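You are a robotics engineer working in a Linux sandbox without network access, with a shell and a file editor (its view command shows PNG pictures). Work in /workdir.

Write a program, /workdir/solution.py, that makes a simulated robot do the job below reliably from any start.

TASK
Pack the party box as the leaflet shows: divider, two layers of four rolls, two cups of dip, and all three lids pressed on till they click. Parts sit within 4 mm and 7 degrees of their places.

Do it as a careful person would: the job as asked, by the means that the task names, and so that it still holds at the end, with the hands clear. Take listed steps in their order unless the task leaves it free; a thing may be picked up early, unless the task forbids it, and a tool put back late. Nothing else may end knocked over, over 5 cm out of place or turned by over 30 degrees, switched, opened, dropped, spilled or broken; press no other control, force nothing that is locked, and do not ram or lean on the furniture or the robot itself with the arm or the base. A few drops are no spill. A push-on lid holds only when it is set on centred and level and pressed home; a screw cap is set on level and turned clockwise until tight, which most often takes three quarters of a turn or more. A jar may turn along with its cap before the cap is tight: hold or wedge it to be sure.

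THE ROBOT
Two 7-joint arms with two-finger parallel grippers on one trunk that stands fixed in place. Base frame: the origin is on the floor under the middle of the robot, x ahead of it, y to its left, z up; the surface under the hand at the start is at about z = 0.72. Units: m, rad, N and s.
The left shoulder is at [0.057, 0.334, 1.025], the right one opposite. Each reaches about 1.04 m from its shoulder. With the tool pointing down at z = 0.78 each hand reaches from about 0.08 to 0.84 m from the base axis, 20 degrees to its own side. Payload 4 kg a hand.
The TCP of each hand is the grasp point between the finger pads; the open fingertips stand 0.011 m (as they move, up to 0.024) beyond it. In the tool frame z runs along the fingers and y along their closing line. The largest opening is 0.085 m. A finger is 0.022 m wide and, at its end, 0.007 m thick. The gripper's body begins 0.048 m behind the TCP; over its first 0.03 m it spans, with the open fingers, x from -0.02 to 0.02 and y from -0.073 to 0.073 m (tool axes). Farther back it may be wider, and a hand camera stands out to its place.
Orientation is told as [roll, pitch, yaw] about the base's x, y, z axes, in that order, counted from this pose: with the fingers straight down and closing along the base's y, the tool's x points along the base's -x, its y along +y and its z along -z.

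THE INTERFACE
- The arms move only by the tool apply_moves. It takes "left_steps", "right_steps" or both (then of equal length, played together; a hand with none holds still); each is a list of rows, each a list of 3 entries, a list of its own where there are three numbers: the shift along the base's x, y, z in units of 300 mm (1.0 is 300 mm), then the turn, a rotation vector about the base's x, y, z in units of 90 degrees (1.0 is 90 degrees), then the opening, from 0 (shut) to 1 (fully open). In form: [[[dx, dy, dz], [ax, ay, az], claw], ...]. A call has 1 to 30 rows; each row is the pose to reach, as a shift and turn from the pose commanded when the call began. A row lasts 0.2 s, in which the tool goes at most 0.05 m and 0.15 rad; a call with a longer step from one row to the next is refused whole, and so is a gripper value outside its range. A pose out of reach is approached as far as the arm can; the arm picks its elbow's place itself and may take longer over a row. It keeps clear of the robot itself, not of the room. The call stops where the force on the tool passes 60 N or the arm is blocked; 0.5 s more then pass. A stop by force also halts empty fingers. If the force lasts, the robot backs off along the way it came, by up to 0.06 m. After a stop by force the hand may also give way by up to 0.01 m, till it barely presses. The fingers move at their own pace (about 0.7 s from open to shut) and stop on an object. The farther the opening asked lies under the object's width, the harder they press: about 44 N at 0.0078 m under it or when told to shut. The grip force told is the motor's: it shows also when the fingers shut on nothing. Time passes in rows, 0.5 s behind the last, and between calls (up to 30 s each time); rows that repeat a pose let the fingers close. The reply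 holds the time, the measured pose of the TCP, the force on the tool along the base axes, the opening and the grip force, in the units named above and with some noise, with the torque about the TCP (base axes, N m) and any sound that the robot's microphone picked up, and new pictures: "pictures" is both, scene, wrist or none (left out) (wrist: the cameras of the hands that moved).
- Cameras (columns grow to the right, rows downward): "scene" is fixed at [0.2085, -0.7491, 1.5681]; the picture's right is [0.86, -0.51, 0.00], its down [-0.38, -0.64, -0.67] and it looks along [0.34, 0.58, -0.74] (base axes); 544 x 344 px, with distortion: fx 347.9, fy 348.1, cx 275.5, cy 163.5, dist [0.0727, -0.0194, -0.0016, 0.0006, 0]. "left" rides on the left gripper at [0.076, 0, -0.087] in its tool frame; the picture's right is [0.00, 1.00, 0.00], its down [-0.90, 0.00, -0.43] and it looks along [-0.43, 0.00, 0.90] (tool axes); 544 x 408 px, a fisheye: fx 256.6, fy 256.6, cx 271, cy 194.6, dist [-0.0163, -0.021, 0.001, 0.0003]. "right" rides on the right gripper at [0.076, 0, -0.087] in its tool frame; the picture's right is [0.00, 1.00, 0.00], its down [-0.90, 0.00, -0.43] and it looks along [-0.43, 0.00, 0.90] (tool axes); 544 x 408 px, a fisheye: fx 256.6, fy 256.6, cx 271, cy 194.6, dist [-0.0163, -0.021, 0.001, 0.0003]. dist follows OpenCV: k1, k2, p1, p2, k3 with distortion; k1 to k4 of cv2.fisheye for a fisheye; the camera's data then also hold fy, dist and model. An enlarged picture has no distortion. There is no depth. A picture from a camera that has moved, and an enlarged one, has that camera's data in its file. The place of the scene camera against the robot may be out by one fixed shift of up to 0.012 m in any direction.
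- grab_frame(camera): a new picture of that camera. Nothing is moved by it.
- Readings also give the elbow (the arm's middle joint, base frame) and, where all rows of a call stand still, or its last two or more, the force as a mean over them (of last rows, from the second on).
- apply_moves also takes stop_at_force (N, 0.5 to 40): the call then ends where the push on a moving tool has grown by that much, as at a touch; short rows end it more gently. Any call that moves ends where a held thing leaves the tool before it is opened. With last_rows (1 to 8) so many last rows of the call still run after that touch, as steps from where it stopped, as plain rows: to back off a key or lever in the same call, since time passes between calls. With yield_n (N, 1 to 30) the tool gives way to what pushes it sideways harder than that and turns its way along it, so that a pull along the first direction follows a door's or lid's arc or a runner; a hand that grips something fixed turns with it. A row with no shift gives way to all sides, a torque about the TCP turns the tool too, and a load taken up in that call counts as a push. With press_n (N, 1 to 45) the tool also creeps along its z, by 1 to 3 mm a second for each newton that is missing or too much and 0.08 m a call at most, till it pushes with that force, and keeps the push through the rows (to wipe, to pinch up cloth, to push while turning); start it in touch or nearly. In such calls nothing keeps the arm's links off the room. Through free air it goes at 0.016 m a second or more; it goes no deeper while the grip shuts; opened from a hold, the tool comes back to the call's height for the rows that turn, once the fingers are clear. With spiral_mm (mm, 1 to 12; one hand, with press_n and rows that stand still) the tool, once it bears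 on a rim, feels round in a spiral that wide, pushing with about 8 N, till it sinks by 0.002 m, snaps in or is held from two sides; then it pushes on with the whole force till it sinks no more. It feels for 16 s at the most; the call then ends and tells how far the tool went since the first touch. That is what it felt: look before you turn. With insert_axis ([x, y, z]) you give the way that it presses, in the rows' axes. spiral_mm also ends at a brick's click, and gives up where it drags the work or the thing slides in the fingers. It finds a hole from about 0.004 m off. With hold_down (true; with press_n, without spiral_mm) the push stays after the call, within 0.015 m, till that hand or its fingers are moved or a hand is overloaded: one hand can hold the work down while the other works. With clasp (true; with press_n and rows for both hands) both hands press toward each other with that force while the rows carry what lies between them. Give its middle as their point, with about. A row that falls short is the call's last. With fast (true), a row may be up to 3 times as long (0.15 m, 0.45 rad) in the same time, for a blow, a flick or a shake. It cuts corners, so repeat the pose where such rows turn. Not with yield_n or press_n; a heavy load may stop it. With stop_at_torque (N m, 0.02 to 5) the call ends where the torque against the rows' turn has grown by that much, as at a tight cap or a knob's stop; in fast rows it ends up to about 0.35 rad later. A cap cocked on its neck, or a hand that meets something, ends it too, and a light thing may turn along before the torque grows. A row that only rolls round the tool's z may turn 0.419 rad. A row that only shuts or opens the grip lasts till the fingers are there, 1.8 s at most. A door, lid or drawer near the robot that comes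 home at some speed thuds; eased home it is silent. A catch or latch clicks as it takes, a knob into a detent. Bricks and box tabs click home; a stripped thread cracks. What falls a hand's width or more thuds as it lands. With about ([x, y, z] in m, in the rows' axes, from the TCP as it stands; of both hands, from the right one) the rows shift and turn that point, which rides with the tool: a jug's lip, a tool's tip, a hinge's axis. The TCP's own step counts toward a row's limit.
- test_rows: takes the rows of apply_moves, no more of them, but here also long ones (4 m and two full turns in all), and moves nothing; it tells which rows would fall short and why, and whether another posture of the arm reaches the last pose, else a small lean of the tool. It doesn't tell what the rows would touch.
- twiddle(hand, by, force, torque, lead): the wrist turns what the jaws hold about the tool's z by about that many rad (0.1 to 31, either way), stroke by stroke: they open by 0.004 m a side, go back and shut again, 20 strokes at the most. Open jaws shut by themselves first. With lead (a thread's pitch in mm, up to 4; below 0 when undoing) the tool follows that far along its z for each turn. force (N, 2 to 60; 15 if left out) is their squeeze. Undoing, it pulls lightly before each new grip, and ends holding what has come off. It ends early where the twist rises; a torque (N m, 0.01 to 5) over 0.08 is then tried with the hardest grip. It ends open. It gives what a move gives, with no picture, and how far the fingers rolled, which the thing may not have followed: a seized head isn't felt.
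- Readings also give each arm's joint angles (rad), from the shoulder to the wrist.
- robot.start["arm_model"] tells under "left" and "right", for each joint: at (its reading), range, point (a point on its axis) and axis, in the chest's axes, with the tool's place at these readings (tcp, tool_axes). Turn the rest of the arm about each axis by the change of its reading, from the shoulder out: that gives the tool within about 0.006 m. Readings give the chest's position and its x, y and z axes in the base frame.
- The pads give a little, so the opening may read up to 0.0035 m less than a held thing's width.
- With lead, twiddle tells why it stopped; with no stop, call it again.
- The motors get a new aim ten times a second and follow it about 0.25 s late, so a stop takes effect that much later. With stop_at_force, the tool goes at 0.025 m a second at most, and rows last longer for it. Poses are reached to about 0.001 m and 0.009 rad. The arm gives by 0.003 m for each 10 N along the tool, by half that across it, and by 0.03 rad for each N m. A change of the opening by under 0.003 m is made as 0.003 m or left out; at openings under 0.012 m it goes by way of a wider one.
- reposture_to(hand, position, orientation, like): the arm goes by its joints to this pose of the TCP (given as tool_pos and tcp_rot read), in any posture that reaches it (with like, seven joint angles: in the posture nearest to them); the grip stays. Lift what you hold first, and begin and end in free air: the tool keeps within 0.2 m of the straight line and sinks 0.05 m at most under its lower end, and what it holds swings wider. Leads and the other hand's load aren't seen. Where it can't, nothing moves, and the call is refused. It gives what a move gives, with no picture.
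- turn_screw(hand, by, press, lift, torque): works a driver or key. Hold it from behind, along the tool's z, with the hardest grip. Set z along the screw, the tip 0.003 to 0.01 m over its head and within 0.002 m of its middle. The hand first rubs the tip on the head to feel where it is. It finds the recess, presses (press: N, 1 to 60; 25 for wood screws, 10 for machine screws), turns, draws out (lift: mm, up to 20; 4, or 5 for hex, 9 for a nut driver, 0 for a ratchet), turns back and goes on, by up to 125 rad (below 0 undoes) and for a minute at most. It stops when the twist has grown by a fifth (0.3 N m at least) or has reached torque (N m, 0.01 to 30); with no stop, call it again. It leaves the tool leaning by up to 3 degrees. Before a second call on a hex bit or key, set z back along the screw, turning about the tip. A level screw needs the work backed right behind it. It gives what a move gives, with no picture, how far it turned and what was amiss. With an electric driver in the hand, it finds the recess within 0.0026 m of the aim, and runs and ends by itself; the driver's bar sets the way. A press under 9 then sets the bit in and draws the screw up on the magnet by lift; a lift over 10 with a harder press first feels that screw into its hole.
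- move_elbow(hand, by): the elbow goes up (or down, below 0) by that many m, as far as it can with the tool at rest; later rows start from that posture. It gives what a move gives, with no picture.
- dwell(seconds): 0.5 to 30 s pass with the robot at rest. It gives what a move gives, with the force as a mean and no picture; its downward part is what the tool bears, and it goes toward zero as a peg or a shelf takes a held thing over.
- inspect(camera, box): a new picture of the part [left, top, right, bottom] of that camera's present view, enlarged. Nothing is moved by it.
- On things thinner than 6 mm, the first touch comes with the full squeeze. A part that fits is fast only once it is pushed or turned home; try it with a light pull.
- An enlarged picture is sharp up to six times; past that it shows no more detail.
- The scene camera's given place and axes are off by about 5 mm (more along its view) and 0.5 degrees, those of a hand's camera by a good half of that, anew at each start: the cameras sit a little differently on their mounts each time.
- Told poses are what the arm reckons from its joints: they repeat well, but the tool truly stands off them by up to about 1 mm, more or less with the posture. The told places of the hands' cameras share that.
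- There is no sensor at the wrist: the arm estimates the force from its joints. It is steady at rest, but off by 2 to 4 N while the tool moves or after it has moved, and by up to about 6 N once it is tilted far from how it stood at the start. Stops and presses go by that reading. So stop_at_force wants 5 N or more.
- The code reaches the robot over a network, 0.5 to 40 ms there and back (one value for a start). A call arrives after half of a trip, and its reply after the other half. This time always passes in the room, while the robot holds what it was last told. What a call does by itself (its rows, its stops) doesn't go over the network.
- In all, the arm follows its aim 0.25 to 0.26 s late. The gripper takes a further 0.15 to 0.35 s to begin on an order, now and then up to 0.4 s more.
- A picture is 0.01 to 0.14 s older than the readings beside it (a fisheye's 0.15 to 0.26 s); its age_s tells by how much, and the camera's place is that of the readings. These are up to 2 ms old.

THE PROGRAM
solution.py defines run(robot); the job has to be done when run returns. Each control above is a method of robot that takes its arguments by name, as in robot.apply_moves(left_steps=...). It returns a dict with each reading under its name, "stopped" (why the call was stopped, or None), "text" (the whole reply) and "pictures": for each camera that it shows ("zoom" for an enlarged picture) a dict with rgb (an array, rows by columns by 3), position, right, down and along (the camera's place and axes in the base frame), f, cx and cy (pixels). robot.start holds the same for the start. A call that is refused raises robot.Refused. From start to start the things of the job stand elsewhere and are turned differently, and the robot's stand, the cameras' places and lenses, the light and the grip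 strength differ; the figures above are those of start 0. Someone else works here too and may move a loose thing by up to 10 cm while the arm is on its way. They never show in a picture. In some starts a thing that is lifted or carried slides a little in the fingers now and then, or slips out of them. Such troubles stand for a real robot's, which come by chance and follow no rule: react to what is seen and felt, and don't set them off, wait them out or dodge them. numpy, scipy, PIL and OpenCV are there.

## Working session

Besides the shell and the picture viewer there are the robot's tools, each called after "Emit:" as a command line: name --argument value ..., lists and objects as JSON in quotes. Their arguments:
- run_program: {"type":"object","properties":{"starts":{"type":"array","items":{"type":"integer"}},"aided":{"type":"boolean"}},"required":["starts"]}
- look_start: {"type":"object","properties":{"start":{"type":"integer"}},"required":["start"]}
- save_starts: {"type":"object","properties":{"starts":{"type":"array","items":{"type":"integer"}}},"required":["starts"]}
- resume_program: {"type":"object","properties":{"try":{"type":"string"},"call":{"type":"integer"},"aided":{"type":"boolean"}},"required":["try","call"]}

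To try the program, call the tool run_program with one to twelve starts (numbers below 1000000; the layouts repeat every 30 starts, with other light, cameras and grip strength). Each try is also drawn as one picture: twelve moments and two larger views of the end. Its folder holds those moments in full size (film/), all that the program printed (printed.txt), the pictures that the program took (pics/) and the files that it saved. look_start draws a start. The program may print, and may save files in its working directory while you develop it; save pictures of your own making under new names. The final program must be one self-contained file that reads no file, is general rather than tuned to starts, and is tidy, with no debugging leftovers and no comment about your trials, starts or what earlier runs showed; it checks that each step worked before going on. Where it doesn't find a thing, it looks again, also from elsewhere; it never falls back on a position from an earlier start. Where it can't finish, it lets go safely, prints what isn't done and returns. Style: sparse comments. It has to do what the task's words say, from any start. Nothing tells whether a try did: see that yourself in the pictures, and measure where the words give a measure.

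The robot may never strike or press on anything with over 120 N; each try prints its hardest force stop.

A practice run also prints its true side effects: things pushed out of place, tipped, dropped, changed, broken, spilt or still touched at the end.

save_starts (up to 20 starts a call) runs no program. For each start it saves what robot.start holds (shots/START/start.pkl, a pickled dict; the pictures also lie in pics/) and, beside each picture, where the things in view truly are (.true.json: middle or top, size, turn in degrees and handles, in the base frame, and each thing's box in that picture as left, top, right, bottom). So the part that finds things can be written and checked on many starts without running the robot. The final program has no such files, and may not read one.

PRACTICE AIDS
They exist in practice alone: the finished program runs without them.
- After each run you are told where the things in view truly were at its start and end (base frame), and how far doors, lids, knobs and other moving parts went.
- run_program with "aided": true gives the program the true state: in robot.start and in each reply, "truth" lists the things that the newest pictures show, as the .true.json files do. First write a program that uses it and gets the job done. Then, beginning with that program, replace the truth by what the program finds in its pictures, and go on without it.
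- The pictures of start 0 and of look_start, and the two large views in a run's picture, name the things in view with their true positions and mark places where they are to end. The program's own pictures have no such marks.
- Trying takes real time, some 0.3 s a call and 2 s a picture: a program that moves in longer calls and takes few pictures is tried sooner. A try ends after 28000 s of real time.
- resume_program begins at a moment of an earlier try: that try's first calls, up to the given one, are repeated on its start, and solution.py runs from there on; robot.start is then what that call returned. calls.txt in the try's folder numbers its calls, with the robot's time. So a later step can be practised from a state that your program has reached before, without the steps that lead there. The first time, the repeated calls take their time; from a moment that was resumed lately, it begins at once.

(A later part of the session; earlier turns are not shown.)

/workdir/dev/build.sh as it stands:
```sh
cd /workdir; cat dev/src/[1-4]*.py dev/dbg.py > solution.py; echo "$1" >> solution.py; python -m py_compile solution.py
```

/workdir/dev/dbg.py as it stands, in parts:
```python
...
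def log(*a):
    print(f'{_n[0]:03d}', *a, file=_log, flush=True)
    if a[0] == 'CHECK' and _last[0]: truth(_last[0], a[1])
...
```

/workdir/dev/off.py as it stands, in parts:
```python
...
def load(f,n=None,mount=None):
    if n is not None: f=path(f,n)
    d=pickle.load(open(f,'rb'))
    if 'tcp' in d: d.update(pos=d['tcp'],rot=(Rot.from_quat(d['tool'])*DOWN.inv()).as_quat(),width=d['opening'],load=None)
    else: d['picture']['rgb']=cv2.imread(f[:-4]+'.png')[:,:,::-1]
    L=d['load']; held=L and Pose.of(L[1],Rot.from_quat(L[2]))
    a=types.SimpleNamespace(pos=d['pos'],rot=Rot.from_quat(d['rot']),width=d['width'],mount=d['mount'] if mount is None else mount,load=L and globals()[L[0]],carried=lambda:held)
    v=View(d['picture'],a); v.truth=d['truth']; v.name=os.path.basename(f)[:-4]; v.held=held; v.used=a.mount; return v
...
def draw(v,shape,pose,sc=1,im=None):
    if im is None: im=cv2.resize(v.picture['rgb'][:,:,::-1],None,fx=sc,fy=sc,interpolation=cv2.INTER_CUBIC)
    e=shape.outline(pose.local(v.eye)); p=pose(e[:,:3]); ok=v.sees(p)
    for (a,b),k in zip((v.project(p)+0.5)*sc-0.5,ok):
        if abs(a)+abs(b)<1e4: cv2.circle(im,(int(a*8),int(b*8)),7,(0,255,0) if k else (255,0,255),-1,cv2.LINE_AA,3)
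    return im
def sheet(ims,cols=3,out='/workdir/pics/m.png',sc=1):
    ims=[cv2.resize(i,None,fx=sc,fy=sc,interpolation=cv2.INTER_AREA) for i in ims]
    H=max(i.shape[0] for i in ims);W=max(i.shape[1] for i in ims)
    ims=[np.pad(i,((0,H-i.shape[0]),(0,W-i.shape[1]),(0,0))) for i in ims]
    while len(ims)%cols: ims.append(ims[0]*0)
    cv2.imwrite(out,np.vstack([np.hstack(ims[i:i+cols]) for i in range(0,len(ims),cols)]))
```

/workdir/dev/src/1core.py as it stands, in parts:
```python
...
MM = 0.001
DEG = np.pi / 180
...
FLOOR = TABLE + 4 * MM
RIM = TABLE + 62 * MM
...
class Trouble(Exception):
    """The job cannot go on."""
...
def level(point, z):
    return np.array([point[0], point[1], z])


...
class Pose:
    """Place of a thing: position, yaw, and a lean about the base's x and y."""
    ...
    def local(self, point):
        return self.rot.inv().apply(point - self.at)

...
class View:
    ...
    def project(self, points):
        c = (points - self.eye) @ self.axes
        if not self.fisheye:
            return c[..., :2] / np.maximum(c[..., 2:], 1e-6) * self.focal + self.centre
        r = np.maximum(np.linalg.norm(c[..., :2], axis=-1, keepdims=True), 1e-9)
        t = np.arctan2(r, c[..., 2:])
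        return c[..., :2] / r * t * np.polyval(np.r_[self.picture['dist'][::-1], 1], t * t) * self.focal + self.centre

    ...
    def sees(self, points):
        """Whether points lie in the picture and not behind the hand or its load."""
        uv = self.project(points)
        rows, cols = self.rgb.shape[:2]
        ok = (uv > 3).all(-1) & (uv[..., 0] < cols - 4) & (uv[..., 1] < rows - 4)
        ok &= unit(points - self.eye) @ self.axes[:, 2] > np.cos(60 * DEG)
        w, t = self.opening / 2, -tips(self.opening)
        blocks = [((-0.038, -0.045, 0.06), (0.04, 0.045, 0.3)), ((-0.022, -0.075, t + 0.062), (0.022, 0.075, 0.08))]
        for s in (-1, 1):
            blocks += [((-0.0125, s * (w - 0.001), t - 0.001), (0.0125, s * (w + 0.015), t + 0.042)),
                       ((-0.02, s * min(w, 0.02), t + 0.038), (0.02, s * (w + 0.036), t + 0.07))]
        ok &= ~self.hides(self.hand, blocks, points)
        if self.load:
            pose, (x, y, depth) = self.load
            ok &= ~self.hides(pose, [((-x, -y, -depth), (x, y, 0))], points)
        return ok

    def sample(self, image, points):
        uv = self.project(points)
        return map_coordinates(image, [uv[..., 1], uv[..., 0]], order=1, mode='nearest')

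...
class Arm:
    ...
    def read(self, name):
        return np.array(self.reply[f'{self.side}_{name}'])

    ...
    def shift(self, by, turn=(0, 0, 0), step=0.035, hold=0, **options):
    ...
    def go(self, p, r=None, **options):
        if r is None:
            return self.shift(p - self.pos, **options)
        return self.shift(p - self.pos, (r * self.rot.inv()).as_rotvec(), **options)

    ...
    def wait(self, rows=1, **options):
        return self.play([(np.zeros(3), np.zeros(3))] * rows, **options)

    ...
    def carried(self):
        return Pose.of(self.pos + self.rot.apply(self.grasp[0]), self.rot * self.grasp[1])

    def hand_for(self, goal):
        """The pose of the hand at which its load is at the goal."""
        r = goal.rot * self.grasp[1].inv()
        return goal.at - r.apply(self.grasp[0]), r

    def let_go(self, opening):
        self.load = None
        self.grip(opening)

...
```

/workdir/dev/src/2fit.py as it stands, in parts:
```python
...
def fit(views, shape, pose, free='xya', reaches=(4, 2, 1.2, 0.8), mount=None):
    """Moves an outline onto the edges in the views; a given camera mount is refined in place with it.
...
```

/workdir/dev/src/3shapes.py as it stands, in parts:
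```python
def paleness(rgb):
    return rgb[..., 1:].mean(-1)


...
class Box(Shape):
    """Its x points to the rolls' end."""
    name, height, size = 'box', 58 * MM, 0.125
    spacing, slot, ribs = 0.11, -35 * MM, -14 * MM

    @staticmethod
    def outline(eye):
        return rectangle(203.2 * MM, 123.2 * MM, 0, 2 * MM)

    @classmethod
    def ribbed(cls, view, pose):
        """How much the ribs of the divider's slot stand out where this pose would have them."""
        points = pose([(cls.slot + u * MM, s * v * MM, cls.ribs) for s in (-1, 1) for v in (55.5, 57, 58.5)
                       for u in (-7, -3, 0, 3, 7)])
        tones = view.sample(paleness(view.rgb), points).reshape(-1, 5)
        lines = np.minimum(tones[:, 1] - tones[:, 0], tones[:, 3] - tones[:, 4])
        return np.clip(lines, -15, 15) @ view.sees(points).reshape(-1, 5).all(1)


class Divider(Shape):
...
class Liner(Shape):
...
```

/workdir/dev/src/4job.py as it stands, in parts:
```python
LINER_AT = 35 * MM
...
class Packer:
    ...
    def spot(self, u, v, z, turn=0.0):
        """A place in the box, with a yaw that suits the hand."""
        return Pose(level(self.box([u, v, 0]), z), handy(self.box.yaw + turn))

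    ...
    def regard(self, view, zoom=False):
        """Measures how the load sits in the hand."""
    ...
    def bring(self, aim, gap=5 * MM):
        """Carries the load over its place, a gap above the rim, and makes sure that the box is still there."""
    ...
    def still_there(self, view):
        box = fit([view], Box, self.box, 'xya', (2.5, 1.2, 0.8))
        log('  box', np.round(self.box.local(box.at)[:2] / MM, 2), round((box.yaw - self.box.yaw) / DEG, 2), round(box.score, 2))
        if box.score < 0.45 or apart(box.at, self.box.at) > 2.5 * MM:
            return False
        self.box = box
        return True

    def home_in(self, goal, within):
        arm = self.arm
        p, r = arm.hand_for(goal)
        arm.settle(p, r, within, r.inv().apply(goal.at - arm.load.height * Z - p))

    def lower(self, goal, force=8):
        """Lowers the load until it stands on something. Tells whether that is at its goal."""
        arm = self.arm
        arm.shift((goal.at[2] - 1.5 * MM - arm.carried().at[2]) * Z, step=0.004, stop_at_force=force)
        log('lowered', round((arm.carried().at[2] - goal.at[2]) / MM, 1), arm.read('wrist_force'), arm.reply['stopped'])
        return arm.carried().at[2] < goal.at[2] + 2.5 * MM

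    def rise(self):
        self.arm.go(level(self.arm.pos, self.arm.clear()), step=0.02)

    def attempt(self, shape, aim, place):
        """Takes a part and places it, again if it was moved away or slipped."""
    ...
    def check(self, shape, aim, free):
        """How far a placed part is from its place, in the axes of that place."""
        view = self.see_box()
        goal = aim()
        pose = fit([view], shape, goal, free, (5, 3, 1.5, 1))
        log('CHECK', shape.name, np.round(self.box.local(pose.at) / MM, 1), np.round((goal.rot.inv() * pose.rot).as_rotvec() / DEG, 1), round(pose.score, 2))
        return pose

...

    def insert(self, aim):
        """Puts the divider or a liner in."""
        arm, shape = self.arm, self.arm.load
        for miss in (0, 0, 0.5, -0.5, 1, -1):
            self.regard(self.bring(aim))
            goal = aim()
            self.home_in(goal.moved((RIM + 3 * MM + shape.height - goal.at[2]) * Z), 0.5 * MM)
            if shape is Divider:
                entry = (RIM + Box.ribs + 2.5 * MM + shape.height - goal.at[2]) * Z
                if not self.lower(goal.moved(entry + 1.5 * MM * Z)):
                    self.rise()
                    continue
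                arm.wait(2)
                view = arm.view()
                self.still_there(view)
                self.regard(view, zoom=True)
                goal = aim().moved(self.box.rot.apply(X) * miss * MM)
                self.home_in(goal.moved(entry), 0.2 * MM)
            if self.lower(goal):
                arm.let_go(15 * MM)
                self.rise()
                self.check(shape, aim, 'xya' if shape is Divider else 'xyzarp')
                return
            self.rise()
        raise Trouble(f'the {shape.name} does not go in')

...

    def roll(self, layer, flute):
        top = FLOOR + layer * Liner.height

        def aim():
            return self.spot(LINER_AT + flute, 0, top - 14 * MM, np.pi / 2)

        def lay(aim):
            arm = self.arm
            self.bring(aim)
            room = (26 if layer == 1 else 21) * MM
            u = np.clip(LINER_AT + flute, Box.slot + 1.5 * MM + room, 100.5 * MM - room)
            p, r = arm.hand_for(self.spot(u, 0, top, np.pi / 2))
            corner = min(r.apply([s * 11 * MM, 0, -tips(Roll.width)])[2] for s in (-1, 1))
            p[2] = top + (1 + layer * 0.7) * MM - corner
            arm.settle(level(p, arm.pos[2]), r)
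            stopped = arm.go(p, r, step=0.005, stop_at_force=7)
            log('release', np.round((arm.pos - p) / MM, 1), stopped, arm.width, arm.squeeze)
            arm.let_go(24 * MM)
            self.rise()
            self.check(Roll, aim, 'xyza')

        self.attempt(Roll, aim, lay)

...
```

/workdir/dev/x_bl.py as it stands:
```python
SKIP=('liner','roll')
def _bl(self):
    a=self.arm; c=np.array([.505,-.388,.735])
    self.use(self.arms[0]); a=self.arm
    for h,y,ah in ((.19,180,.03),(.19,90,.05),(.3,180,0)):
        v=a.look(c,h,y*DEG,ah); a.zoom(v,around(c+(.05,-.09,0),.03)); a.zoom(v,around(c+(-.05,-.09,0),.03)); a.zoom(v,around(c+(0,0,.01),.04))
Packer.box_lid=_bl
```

View /workdir/pics/m.png

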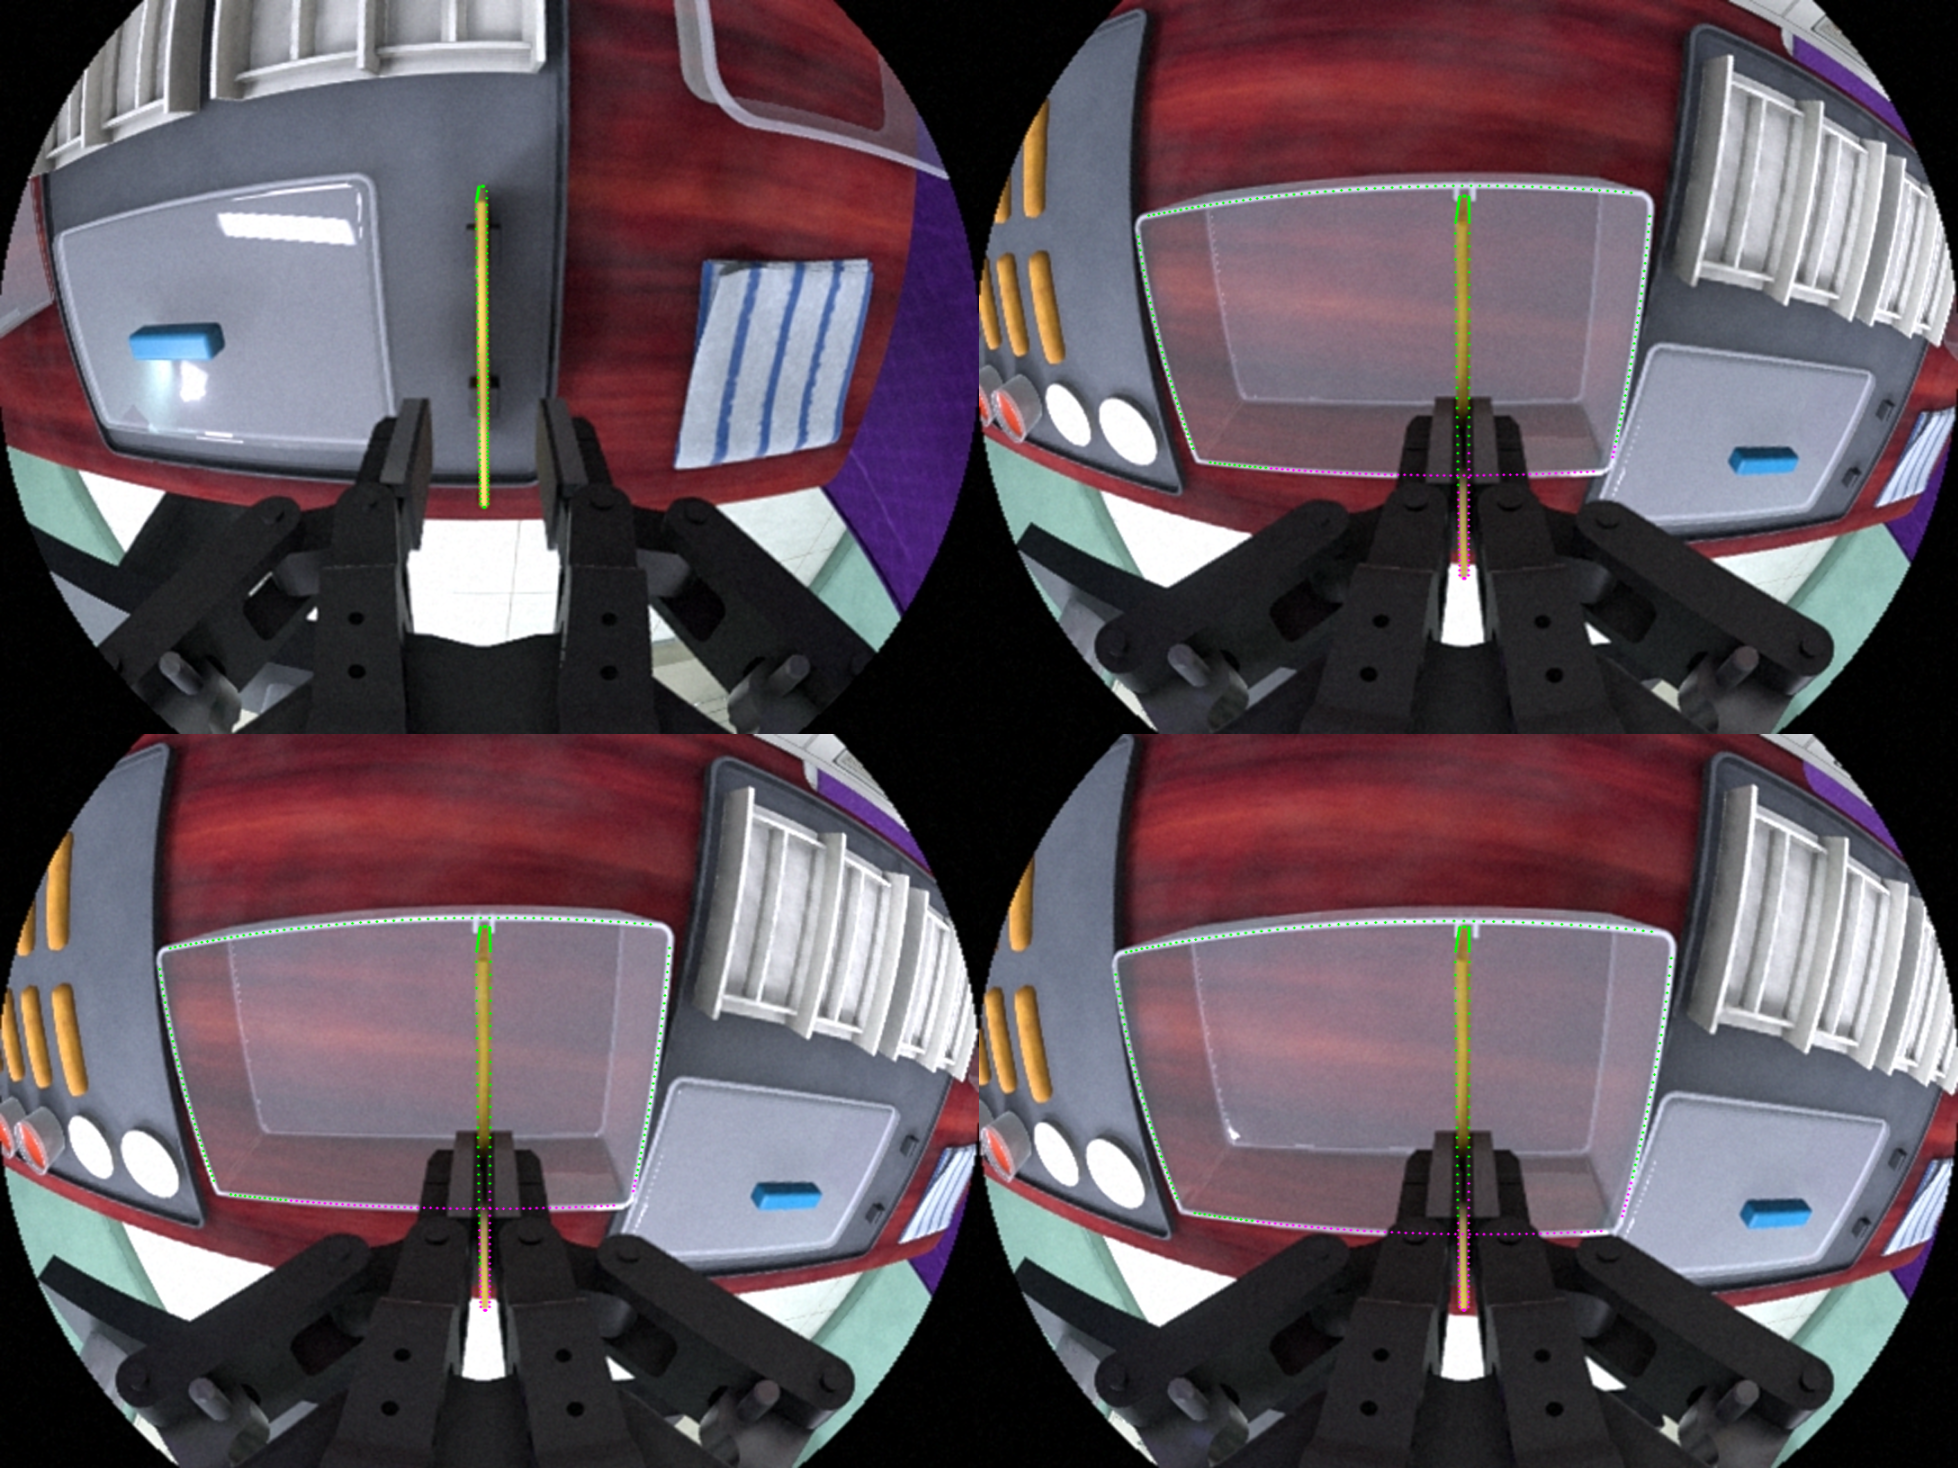

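```bash
cd /workdir; cat > /tmp/a.py <<'E'
exec(open('/workdir/dev/off.py').read())
v=load(22,37); print(v.rgb.shape, v.focal)
p=fit([v],Divider,v.held,'xyar',(1,.6,.4)); im=draw(v,Divider,p,2)
v2=load(22,36); im2=cv2.resize(v2.picture['rgb'][80:160,232:312,::-1],None,fx=10,fy=10,interpolation=cv2.INTER_CUBIC)
sheet([im,im2],2)
E
python /tmp/a.py; grep -n "divider" -i runs/015_start0/printed.txt | head -20
```

```text
(544, 544, 3) [511.9 511.9]
2:grip divider 48.2 [ 504.9 -537.1  790.1] [-2.0e-01  1.0e-01  1.8e+02] F [-0.77  2.22  0.48] w 0.0027 38.2 []
3:divider [577.12 -146.17 782.00 a96.27 l0.0,0.0 s1.00]
5:    divider [-34.9   0.9  17. ] yaw -0.3 tilt 0 [0.772, 0.826]
7:    divider [-30.4  -1.5   8. ] yaw 0.8 tilt 7 [0.759, 0.822]
13:    divider [-33.3  -0.3 -31. ] yaw -0.1 tilt 0 [0.724, 0.778]
44:    divider [-34.2  -0.4 -31. ] yaw -0.1 tilt 0 [0.724, 0.778]
86:    divider [-33.3  -0.5 -31. ] yaw -0.3 tilt 0 [0.724, 0.778]
```

View /workdir/pics/m.png

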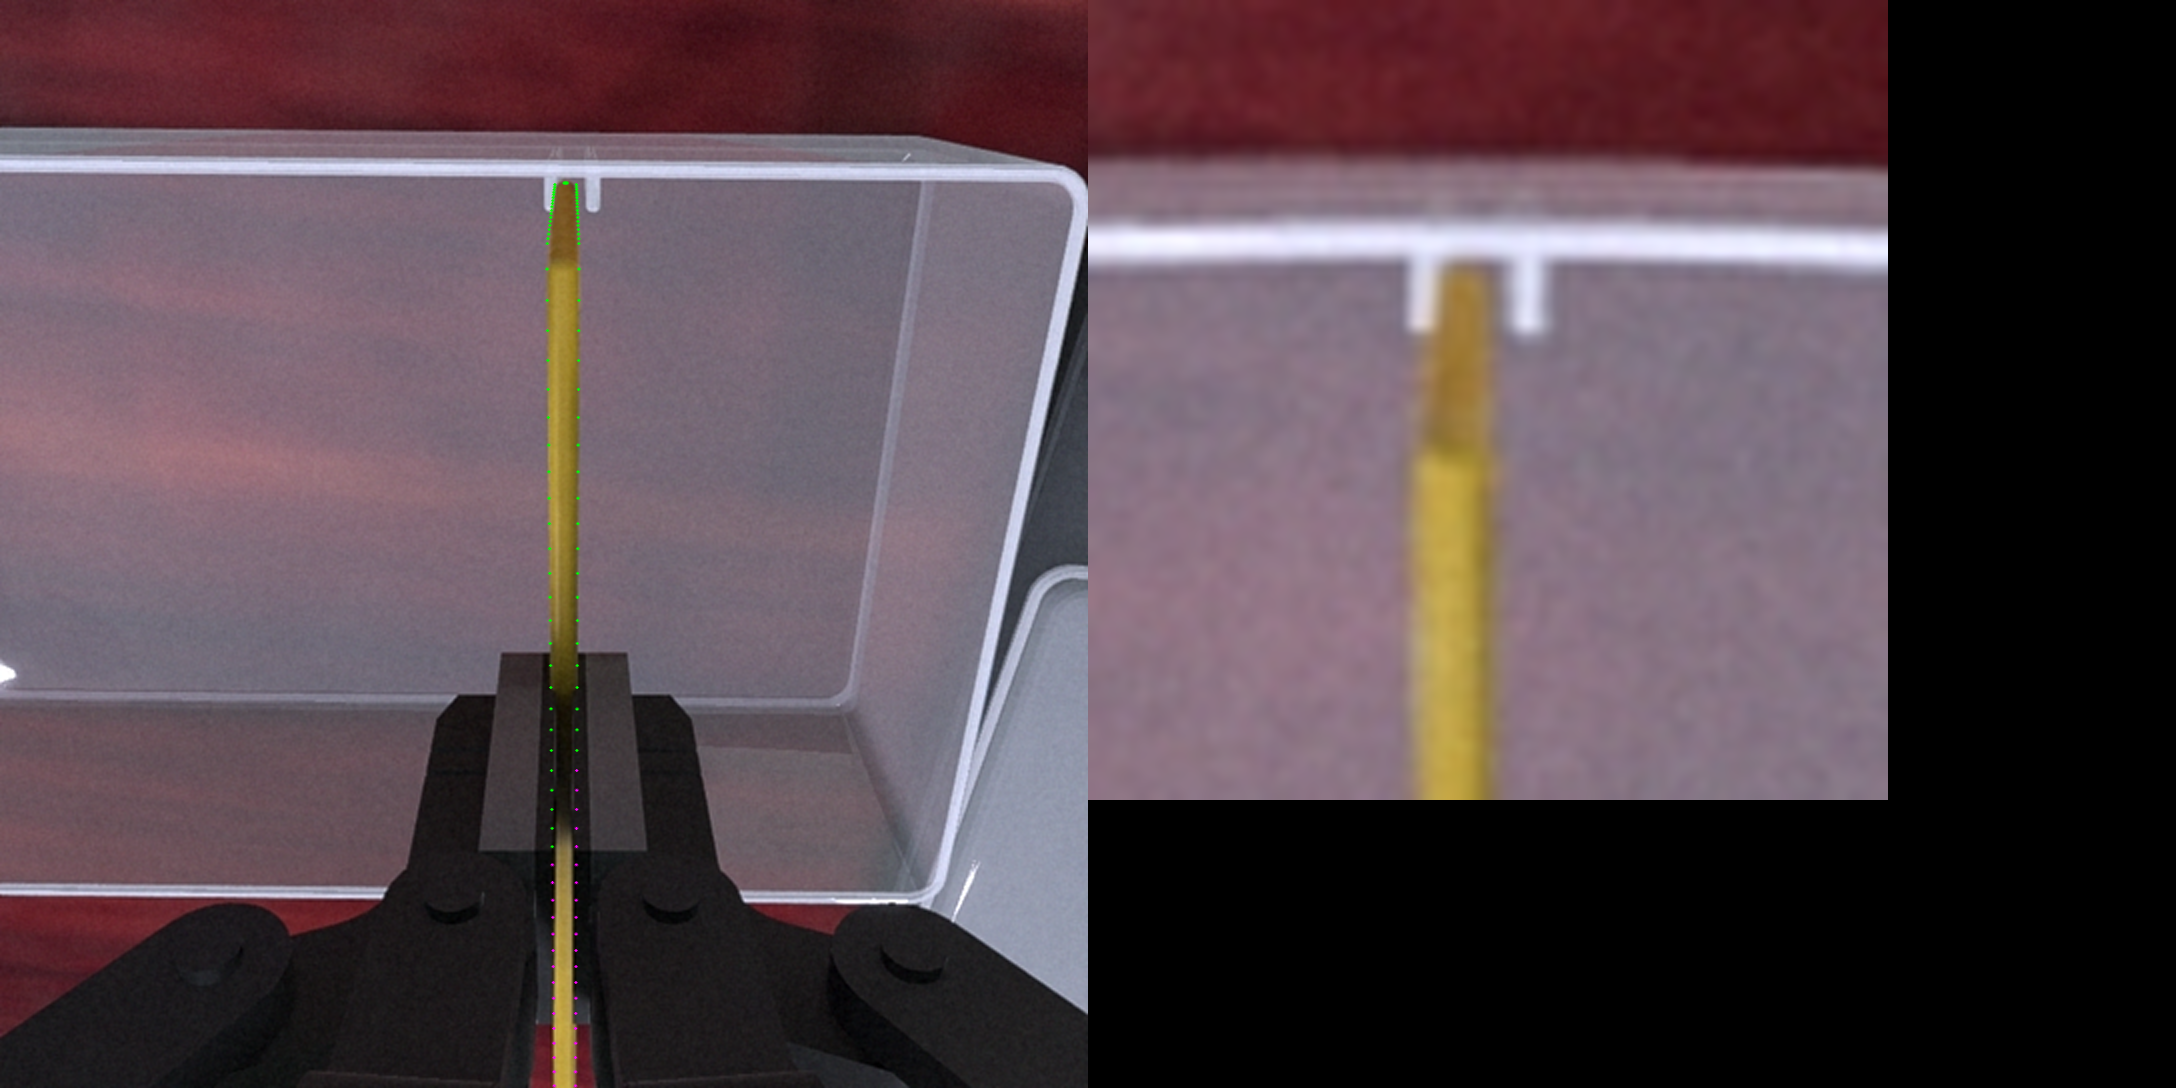

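```bash
cd /workdir; cat > /tmp/a.py <<'E'
exec(open('/workdir/dev/off.py').read())
v=load(22,37); w=load(22,36)
b=fit([w],Box,Pose([.5776,-.1463,RIM],96.1*DEG),'xya'); print(b)
b2=fit([v],Box,b,'xya',(1.5,.8)); print(b2)
b3=fit([v,w],Box,b,'xya',(1.5,.8)); print(b3)
for z in (-10,-14,-18):
    us=np.arange(-42,-28,.25)
    P=b2(np.c_[us*MM,np.full(len(us),-56*MM),np.full(len(us),z*MM)])
    print(z,np.round(v.sample(paleness(v.rgb),P)).astype(int))
print(us)
vs=np.arange(-65,-50,.25)
for u,z in ((-38,-14),(-20,0)):
    P=b2(np.c_[np.full(len(vs),u*MM),vs*MM,np.full(len(vs),z*MM)]); print(u,z,np.round(v.sample(paleness(v.rgb),P)).astype(int))
print(vs)
E
python /tmp/a.py
```

```text
[577.52 -146.14 782.00 a96.18 s0.83]
[577.57 -146.29 782.00 a96.13 s0.97]
[577.55 -146.25 782.00 a96.16 s0.86]
-10 [110 110 112 114 114 113 113 111 111 113 114 111 118 147 181 190 200 199 202 205 196 156 117 109 110 107  91  69  61  56  56  59  62  64  63  64  65  67  76 118 171 199 201 201 179 125 112 110 108
 107 111 113 114 115 115 114]
-14 [108 109 109 110 111 110 111 112 111 111 113 108 126 164 187 197 202 198 201 203 191 148 116 110 112 107  95  73  60  53  53  56  58  61  62  62  62  66  77 108 168 200 201 203 190 150 114 108 110
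 110 110 109 110 112 116 117]
-18 [116 112 111 113 114 112 111 113 113 112 111 113 135 186 196 201 203 202 203 202 189 140 113 108 108 106  94  74  63  57  54  53  53  56  59  61  62  64  72  90 157 191 200 202 199 175 119 110 111
 111 109 110 111 114 114 114]
[-42.   -41.75 -41.5  -41.25 -41.   -40.75 -40.5  -40.25 -40.   -39.75 -39.5  -39.25 -39.   -38.75 -38.5  -38.25 -38.   -37.75 -37.5  -37.25 -37.   -36.75 -36.5  -36.25 -36.   -35.75 -35.5  -35.25
 -35.   -34.75 -34.5  -34.25 -34.   -33.75 -33.5  -33.25 -33.   -32.75 -32.5  -32.25 -32.   -31.75 -31.5  -31.25 -31.   -30.75 -30.5  -30.25 -30.   -29.75 -29.5  -29.25 -29.   -28.75 -28.5  -28.25]
-38 -14 [ 89 112 104  99  99 101 105 118 119 118 121 128 130 125 156 182 189 209 231 234 236 224 212 210 210 209 210 209 206 202 198 198 199 202 203 200 202 200 199 203 211 204 164 121 110 112 111 109 112
 115 114 113 112 111 113 113 114 115 113 111]
-20 0 [106 106 107 115 115 110 109 109 107 129 172 183 205 228 233 227 208 202 141 109 113 112 111 111 111 112 112 111 109 112 112 111 112 110 112 111 110 110 112 114 110 112 113 110 108 111 111 111 109
 111 114 114 115 114 110 108 109 111 113 115]
[-65.   -64.75 -64.5  -64.25 -64.   -63.75 -63.5  -63.25 -63.   -62.75 -62.5  -62.25 -62.   -61.75 -61.5  -61.25 -61.   -60.75 -60.5  -60.25 -60.   -59.75 -59.5  -59.25 -59.   -58.75 -58.5  -58.25
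 -58.   -57.75 -57.5  -57.25 -57.   -56.75 -56.5  -56.25 -56.   -55.75 -55.5  -55.25 -55.   -54.75 -54.5  -54.25 -54.   -53.75 -53.5  -53.25 -53.   -52.75 -52.5  -52.25 -52.   -51.75 -51.5  -51.25
 -51.   -50.75 -50.5  -50.25]
```

```bash
cd /workdir; python - <<'E'
f='dev/src/4job.py'; s=open(f).read()
a=s.index('    def insert(self, aim):'); b=s.index('    def roll(self, layer, flute):')
s=s[:a]+'''    def hover(self, goal, z, turn=0.0):
        """The load over its goal, with its bottom at this height."""
        return Pose(level(goal.at, z + self.arm.load.height), goal.yaw + turn)

    def divider(self):
        def aim():
            return self.spot(Box.slot, 0, FLOOR + Divider.height, np.pi / 2)

        def enter():
            """Turned a little it passes the rim easily, and it centres the box as it is straightened."""
            arm, low = self.arm, RIM + Box.ribs + 5 * MM
            self.regard(self.bring(aim), zoom=True)
            arm.go(*arm.hand_for(self.hover(aim(), RIM + 4 * MM, 20 * DEG)))
            if not self.lower(self.hover(aim(), low + 1.5 * MM, 20 * DEG)):
                return False
            arm.go(*arm.hand_for(self.hover(aim(), low)))
            for miss in (0, 0, 0.6, -0.6):
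                arm.wait(2)
                view = arm.view()
                if not self.still_there(view):
                    break
                self.regard(view, zoom=True)
                v = self.box.local(arm.carried().at)[1]
                log('  across', round(v / MM, 2))
                goal = self.spot(Box.slot + miss * MM, v, FLOOR + Divider.height, np.pi / 2)
                self.home_in(self.hover(goal, low), 0.25 * MM)
                if self.lower(goal):
                    return True
                arm.shift((low + Divider.height - arm.carried().at[2]) * Z)
            return False

        def slide_in(aim):
            for _ in range(3):
                if enter():
                    self.arm.let_go(15 * MM)
                    self.rise()
                    return self.check(Divider, aim, 'xya')
                self.rise()
            raise Trouble('the divider does not go in')

        self.attempt(Divider, aim, slide_in)

    def liner(self, layer):
        def aim():
            return self.spot(LINER_AT, 0, FLOOR + layer * Liner.height, np.pi / 2)

        def set_in(aim):
            for _ in range(4):
                self.regard(self.bring(aim))
                self.home_in(self.hover(aim(), RIM + 3 * MM), 0.5 * MM)
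                if self.lower(aim()):
                    self.arm.let_go(15 * MM)
                    self.rise()
                    return self.check(Liner, aim, 'xyzarp')
                self.rise()
            raise Trouble('the liner does not go in')

        self.attempt(Liner, aim, set_in)

'''+s[b:]
open(f,'w').write(s)
f='dev/src/1core.py'; s=open(f).read()
s=s.replace("((-0.02, s * min(w, 0.02), t + 0.038)","((-0.02, s * min(w + 0.002, 0.02), t + 0.038)")
open(f,'w').write(s)
f='dev/src/3shapes.py'; s=open(f).read()
s=s.replace("0.11, -35 * MM, -14 * MM","0.11, -34.9 * MM, -14 * MM")
open(f,'w').write(s)
E
sed -i "s/arm.read('wrist_force'), arm.reply\['stopped'\])/arm.read('wrist_force'), bool(arm.reply['stopped']))/" dev/src/4job.py
bash dev/build.sh "$(cat dev/x_bl.py)"
```

```text
(no output)
```

Emit:
run_program --starts '[0]' --aided true

```text
start 0: the program ran to its end; ended at 220 s after 127 calls; force stops 0; side effects: none; picture: runs/023_start0/film.png
truly, at the start (base frame, m): party box middle [0.577, -0.145, 0.751], turned -84.0 degrees; divider middle [0.505, -0.537, 0.751], turned -90.0 degrees; fluted liner middle [0.668, -0.345, 0.737], turned -90.0 degrees; fried party roll middle [0.667, 0.275, 0.734], turned 0.0 degrees; fried party roll middle [0.667, 0.22, 0.734], turned 0.0 degrees; fried party roll middle [0.667, 0.165, 0.734], turned 0.0 degrees; fried party roll middle [0.667, 0.11, 0.734], turned 0.0 degrees; fluted liner middle [0.668, -0.495, 0.737], turned -90.0 degrees; fried party roll middle [0.56, 0.275, 0.734], turned 0.0 degrees; fried party roll middle [0.56, 0.22, 0.734], turned 0.0 degrees; fried party roll middle [0.56, 0.165, 0.734], turned 0.0 degrees; fried party roll middle [0.56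, 0.11, 0.734], turned 0.0 degrees; dip cup middle [0.468, 0.269, 0.742], turned -90.0 degrees; dip cup middle [0.468, 0.196, 0.742], turned -90.0 degrees; cup lid middle [0.468, 0.123, 0.728], turned -90.0 degrees; cup lid middle [0.468, 0.05, 0.728], turned -90.0 degrees
truly, at the end (base frame, m): party box middle [0.578, -0.144, 0.751], turned -83.0 degrees; divider middle [0.582, -0.179, 0.751], turned -83.0 degrees; fluted liner middle [0.668, -0.345, 0.737], turned -90.0 degrees; fried party roll middle [0.667, 0.275, 0.734], turned 0.0 degrees; fried party roll middle [0.667, 0.22, 0.734], turned 0.0 degrees; fried party roll middle [0.667, 0.165, 0.734], turned 0.0 degrees; fried party roll middle [0.667, 0.11, 0.734], turned 0.0 degrees; fluted liner middle [0.668, -0.495, 0.737], turned -90.0 degrees; fried party roll middle [0.56, 0.275, 0.734], turned 0.0 degrees; fried party roll middle [0.56, 0.22, 0.734], turned 0.0 degrees; fried party roll middle [0.56, 0.165, 0.734], turned 0.0 degrees; fried party roll middle [0.56, 0.11, 0.734], turned 0.0 degrees; dip cup middle [0.468, 0.269, 0.742], turned -90.0 degrees; dip cup middle [0.611, -0.214, 0.742], turned -140.0 degrees; cup lid middle [0.468, 0.123, 0.728], turned -90.0 degrees; cup lid middle [0.468, 0.05, 0.728], turned -90.0 degrees
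Stopped: no cup to be found. Not done: cup 2, cup lid 1, cup lid 2, box lid
```

```bash
cd /workdir; cut -c1-230 runs/023_start0/log.txt
```

```text
000 == finding the box 0.0
001 sighted box 1 [[577.8 -144.3 782.0 a96.3 s1.00]]
006 mount right [1.4 0.1 2.2] [-0.02 -0.09  0.19] [577.3 -146.3 782.0 a96.1 s0.98] [1.   1.   1.   1.   0.98]
006 ribs [[90, 90, 90, 90, 90], [-14, -15, -14, -4, -10]]
007 sighted box 0 []
008 sighted box 1 [[671.3 -417.7 782.0 a89.9 s0.62]]
013 mount left [ 3.1  1.9 -3.9] [ 0.29  0.33 -0.74] [672.2 -417.7 782.0 a90.8 s0.32] [0.39 0.42 0.19 0.4  0.18]
014 sighted box 1 [[583.1 -141.2 782.0 a96.4 s0.67]]
019 mount left [ 1.9  4.1 -2.8] [-0.1  -0.1   0.01] [578.2 -142.9 782.0 a96.4 s0.99] [1.   1.   0.99 0.98 1.  ]
019 ribs [[90, 90, 90, 90, 90], [-9, -3, -10, -3, -6]]
019 == divider 39.1
019 sighted divider 0 []
021 sighted divider 4 [[503.3 -537.8 778.0 a-0.2 s1.00], [581.1 268.7 778.0 a178.2 s0.71], [686.8 443.1 778.0 a85.2 s0.70], [640.3 269.1 778.0 a-0.8 s0.61]]
023 near divider [503.8 -537.8 778.0 a179.7 s1.00] [-0.6  0.3  0. ] pitch 0
023 grip 0.0027 38.0
024 box [577.4 -146.4 782.0 a96.1 s0.99] 3.5867026447273487
024 held divider [-0.1  0.3 -0. ] [ 0.1  0.  -0.3] 0.9
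025   box [ 0.35 -0.23] 0.06 0.94
026 held divider [-0.4  0.   0. ] [-0.2 -0.  -0. ] 0.86
026 lowered -2.0 [ 0.2  1.1 -1.4] False
027   box [-0.28 -0.18] 0.04 0.9
028 held divider [ 0.3  0.5 -0. ] [ 0.2 -0.   0.3] 0.88
028   across -0.09
028 lowered 44.2 [-1.5  1.9  0. ] True
029   box [-0.01 -0.76] 0.16 0.91
030 held divider [-0.1 -0.3  0. ] [-0.1  0.  -0.1] 0.86
030   across 0.53
030 lowered -0.1 [-0.8  3.1  1.5] False
031 CHECK divider [-35.4   0.4  -4. ] [0.  0.  0.2] 0.88
       true (-35 0 -31 a0 t0)
031 == cup 1 145.0
031 sighted cup 1 [[467.9 195.1 760.0 a0.0 s0.61]]
033 near cup [468.3 194.8 760.0 a150.0 s0.69] [-0.6  0.7  0. ] pitch 0
033 grip 0.0488 11.5
034 held cup [ 2.3  0.1 -9.2] [-0.3 -4.2  0. ] 0.87
035   box [ 0.35 -0.4 ] -0.02 0.91
035 held cup [ 0.2 -0.7 -0.5] [-0.  -0.1  0. ] 0.81
035 release [ 0.3 -0.2 -0. ] None [-0.6  3.1 -1.7]
036 CHECK cup [-73.6 -25.  -22. ] [0. 0. 0.] 0.72
       true (-73 -24 -40 a33 t0)
036 == cup 2 179.8
038 sighted cup 0 []
041 sighted cup 0 []
044 sighted cup 0 []
```

```bash
cd /workdir; cat > /tmp/a.py <<'E'
exec(open('/workdir/dev/off.py').read())
ims=[]
def crop(v,shape,p,sc=6,h=55):
    im=draw(v,shape,p,sc); c=(v.project(p.at)*sc).astype(int); im=np.pad(im,((h*sc,)*2,(h*sc,)*2,(0,0))); return im[c[1]:c[1]+2*h*sc,c[0]:c[0]+2*h*sc]
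for n in (21,32,33,34,36,38):
    v=load(23,n)
    if v.held: p=v.held; sc,h=3,110
    else:
        t=[t for t in v.truth if t['name']=='dip cup'][0]; p=Pose(level(t['centre'],.76)); p=fit([v],Cup,p,'xy',(2,1)); sc,h=6,55
    print(n,p); ims.append(crop(v,Cup,p,sc,h))
sheet(ims,3)
E
python /tmp/a.py
```

```text
21 [469.06 269.56 760.00 a0.00 s0.57]
32 [469.20 267.51 760.00 a0.00 s0.78]
33 [469.31 267.79 760.00 a0.00 s0.86]
34 [532.31 -151.41 868.10 a-174.01 l-0.4,-0.1 s0.00]
36 [468.00 269.00 760.00 a0.00 s0.00]
38 [469.01 269.01 760.00 a0.00 s0.57]
```

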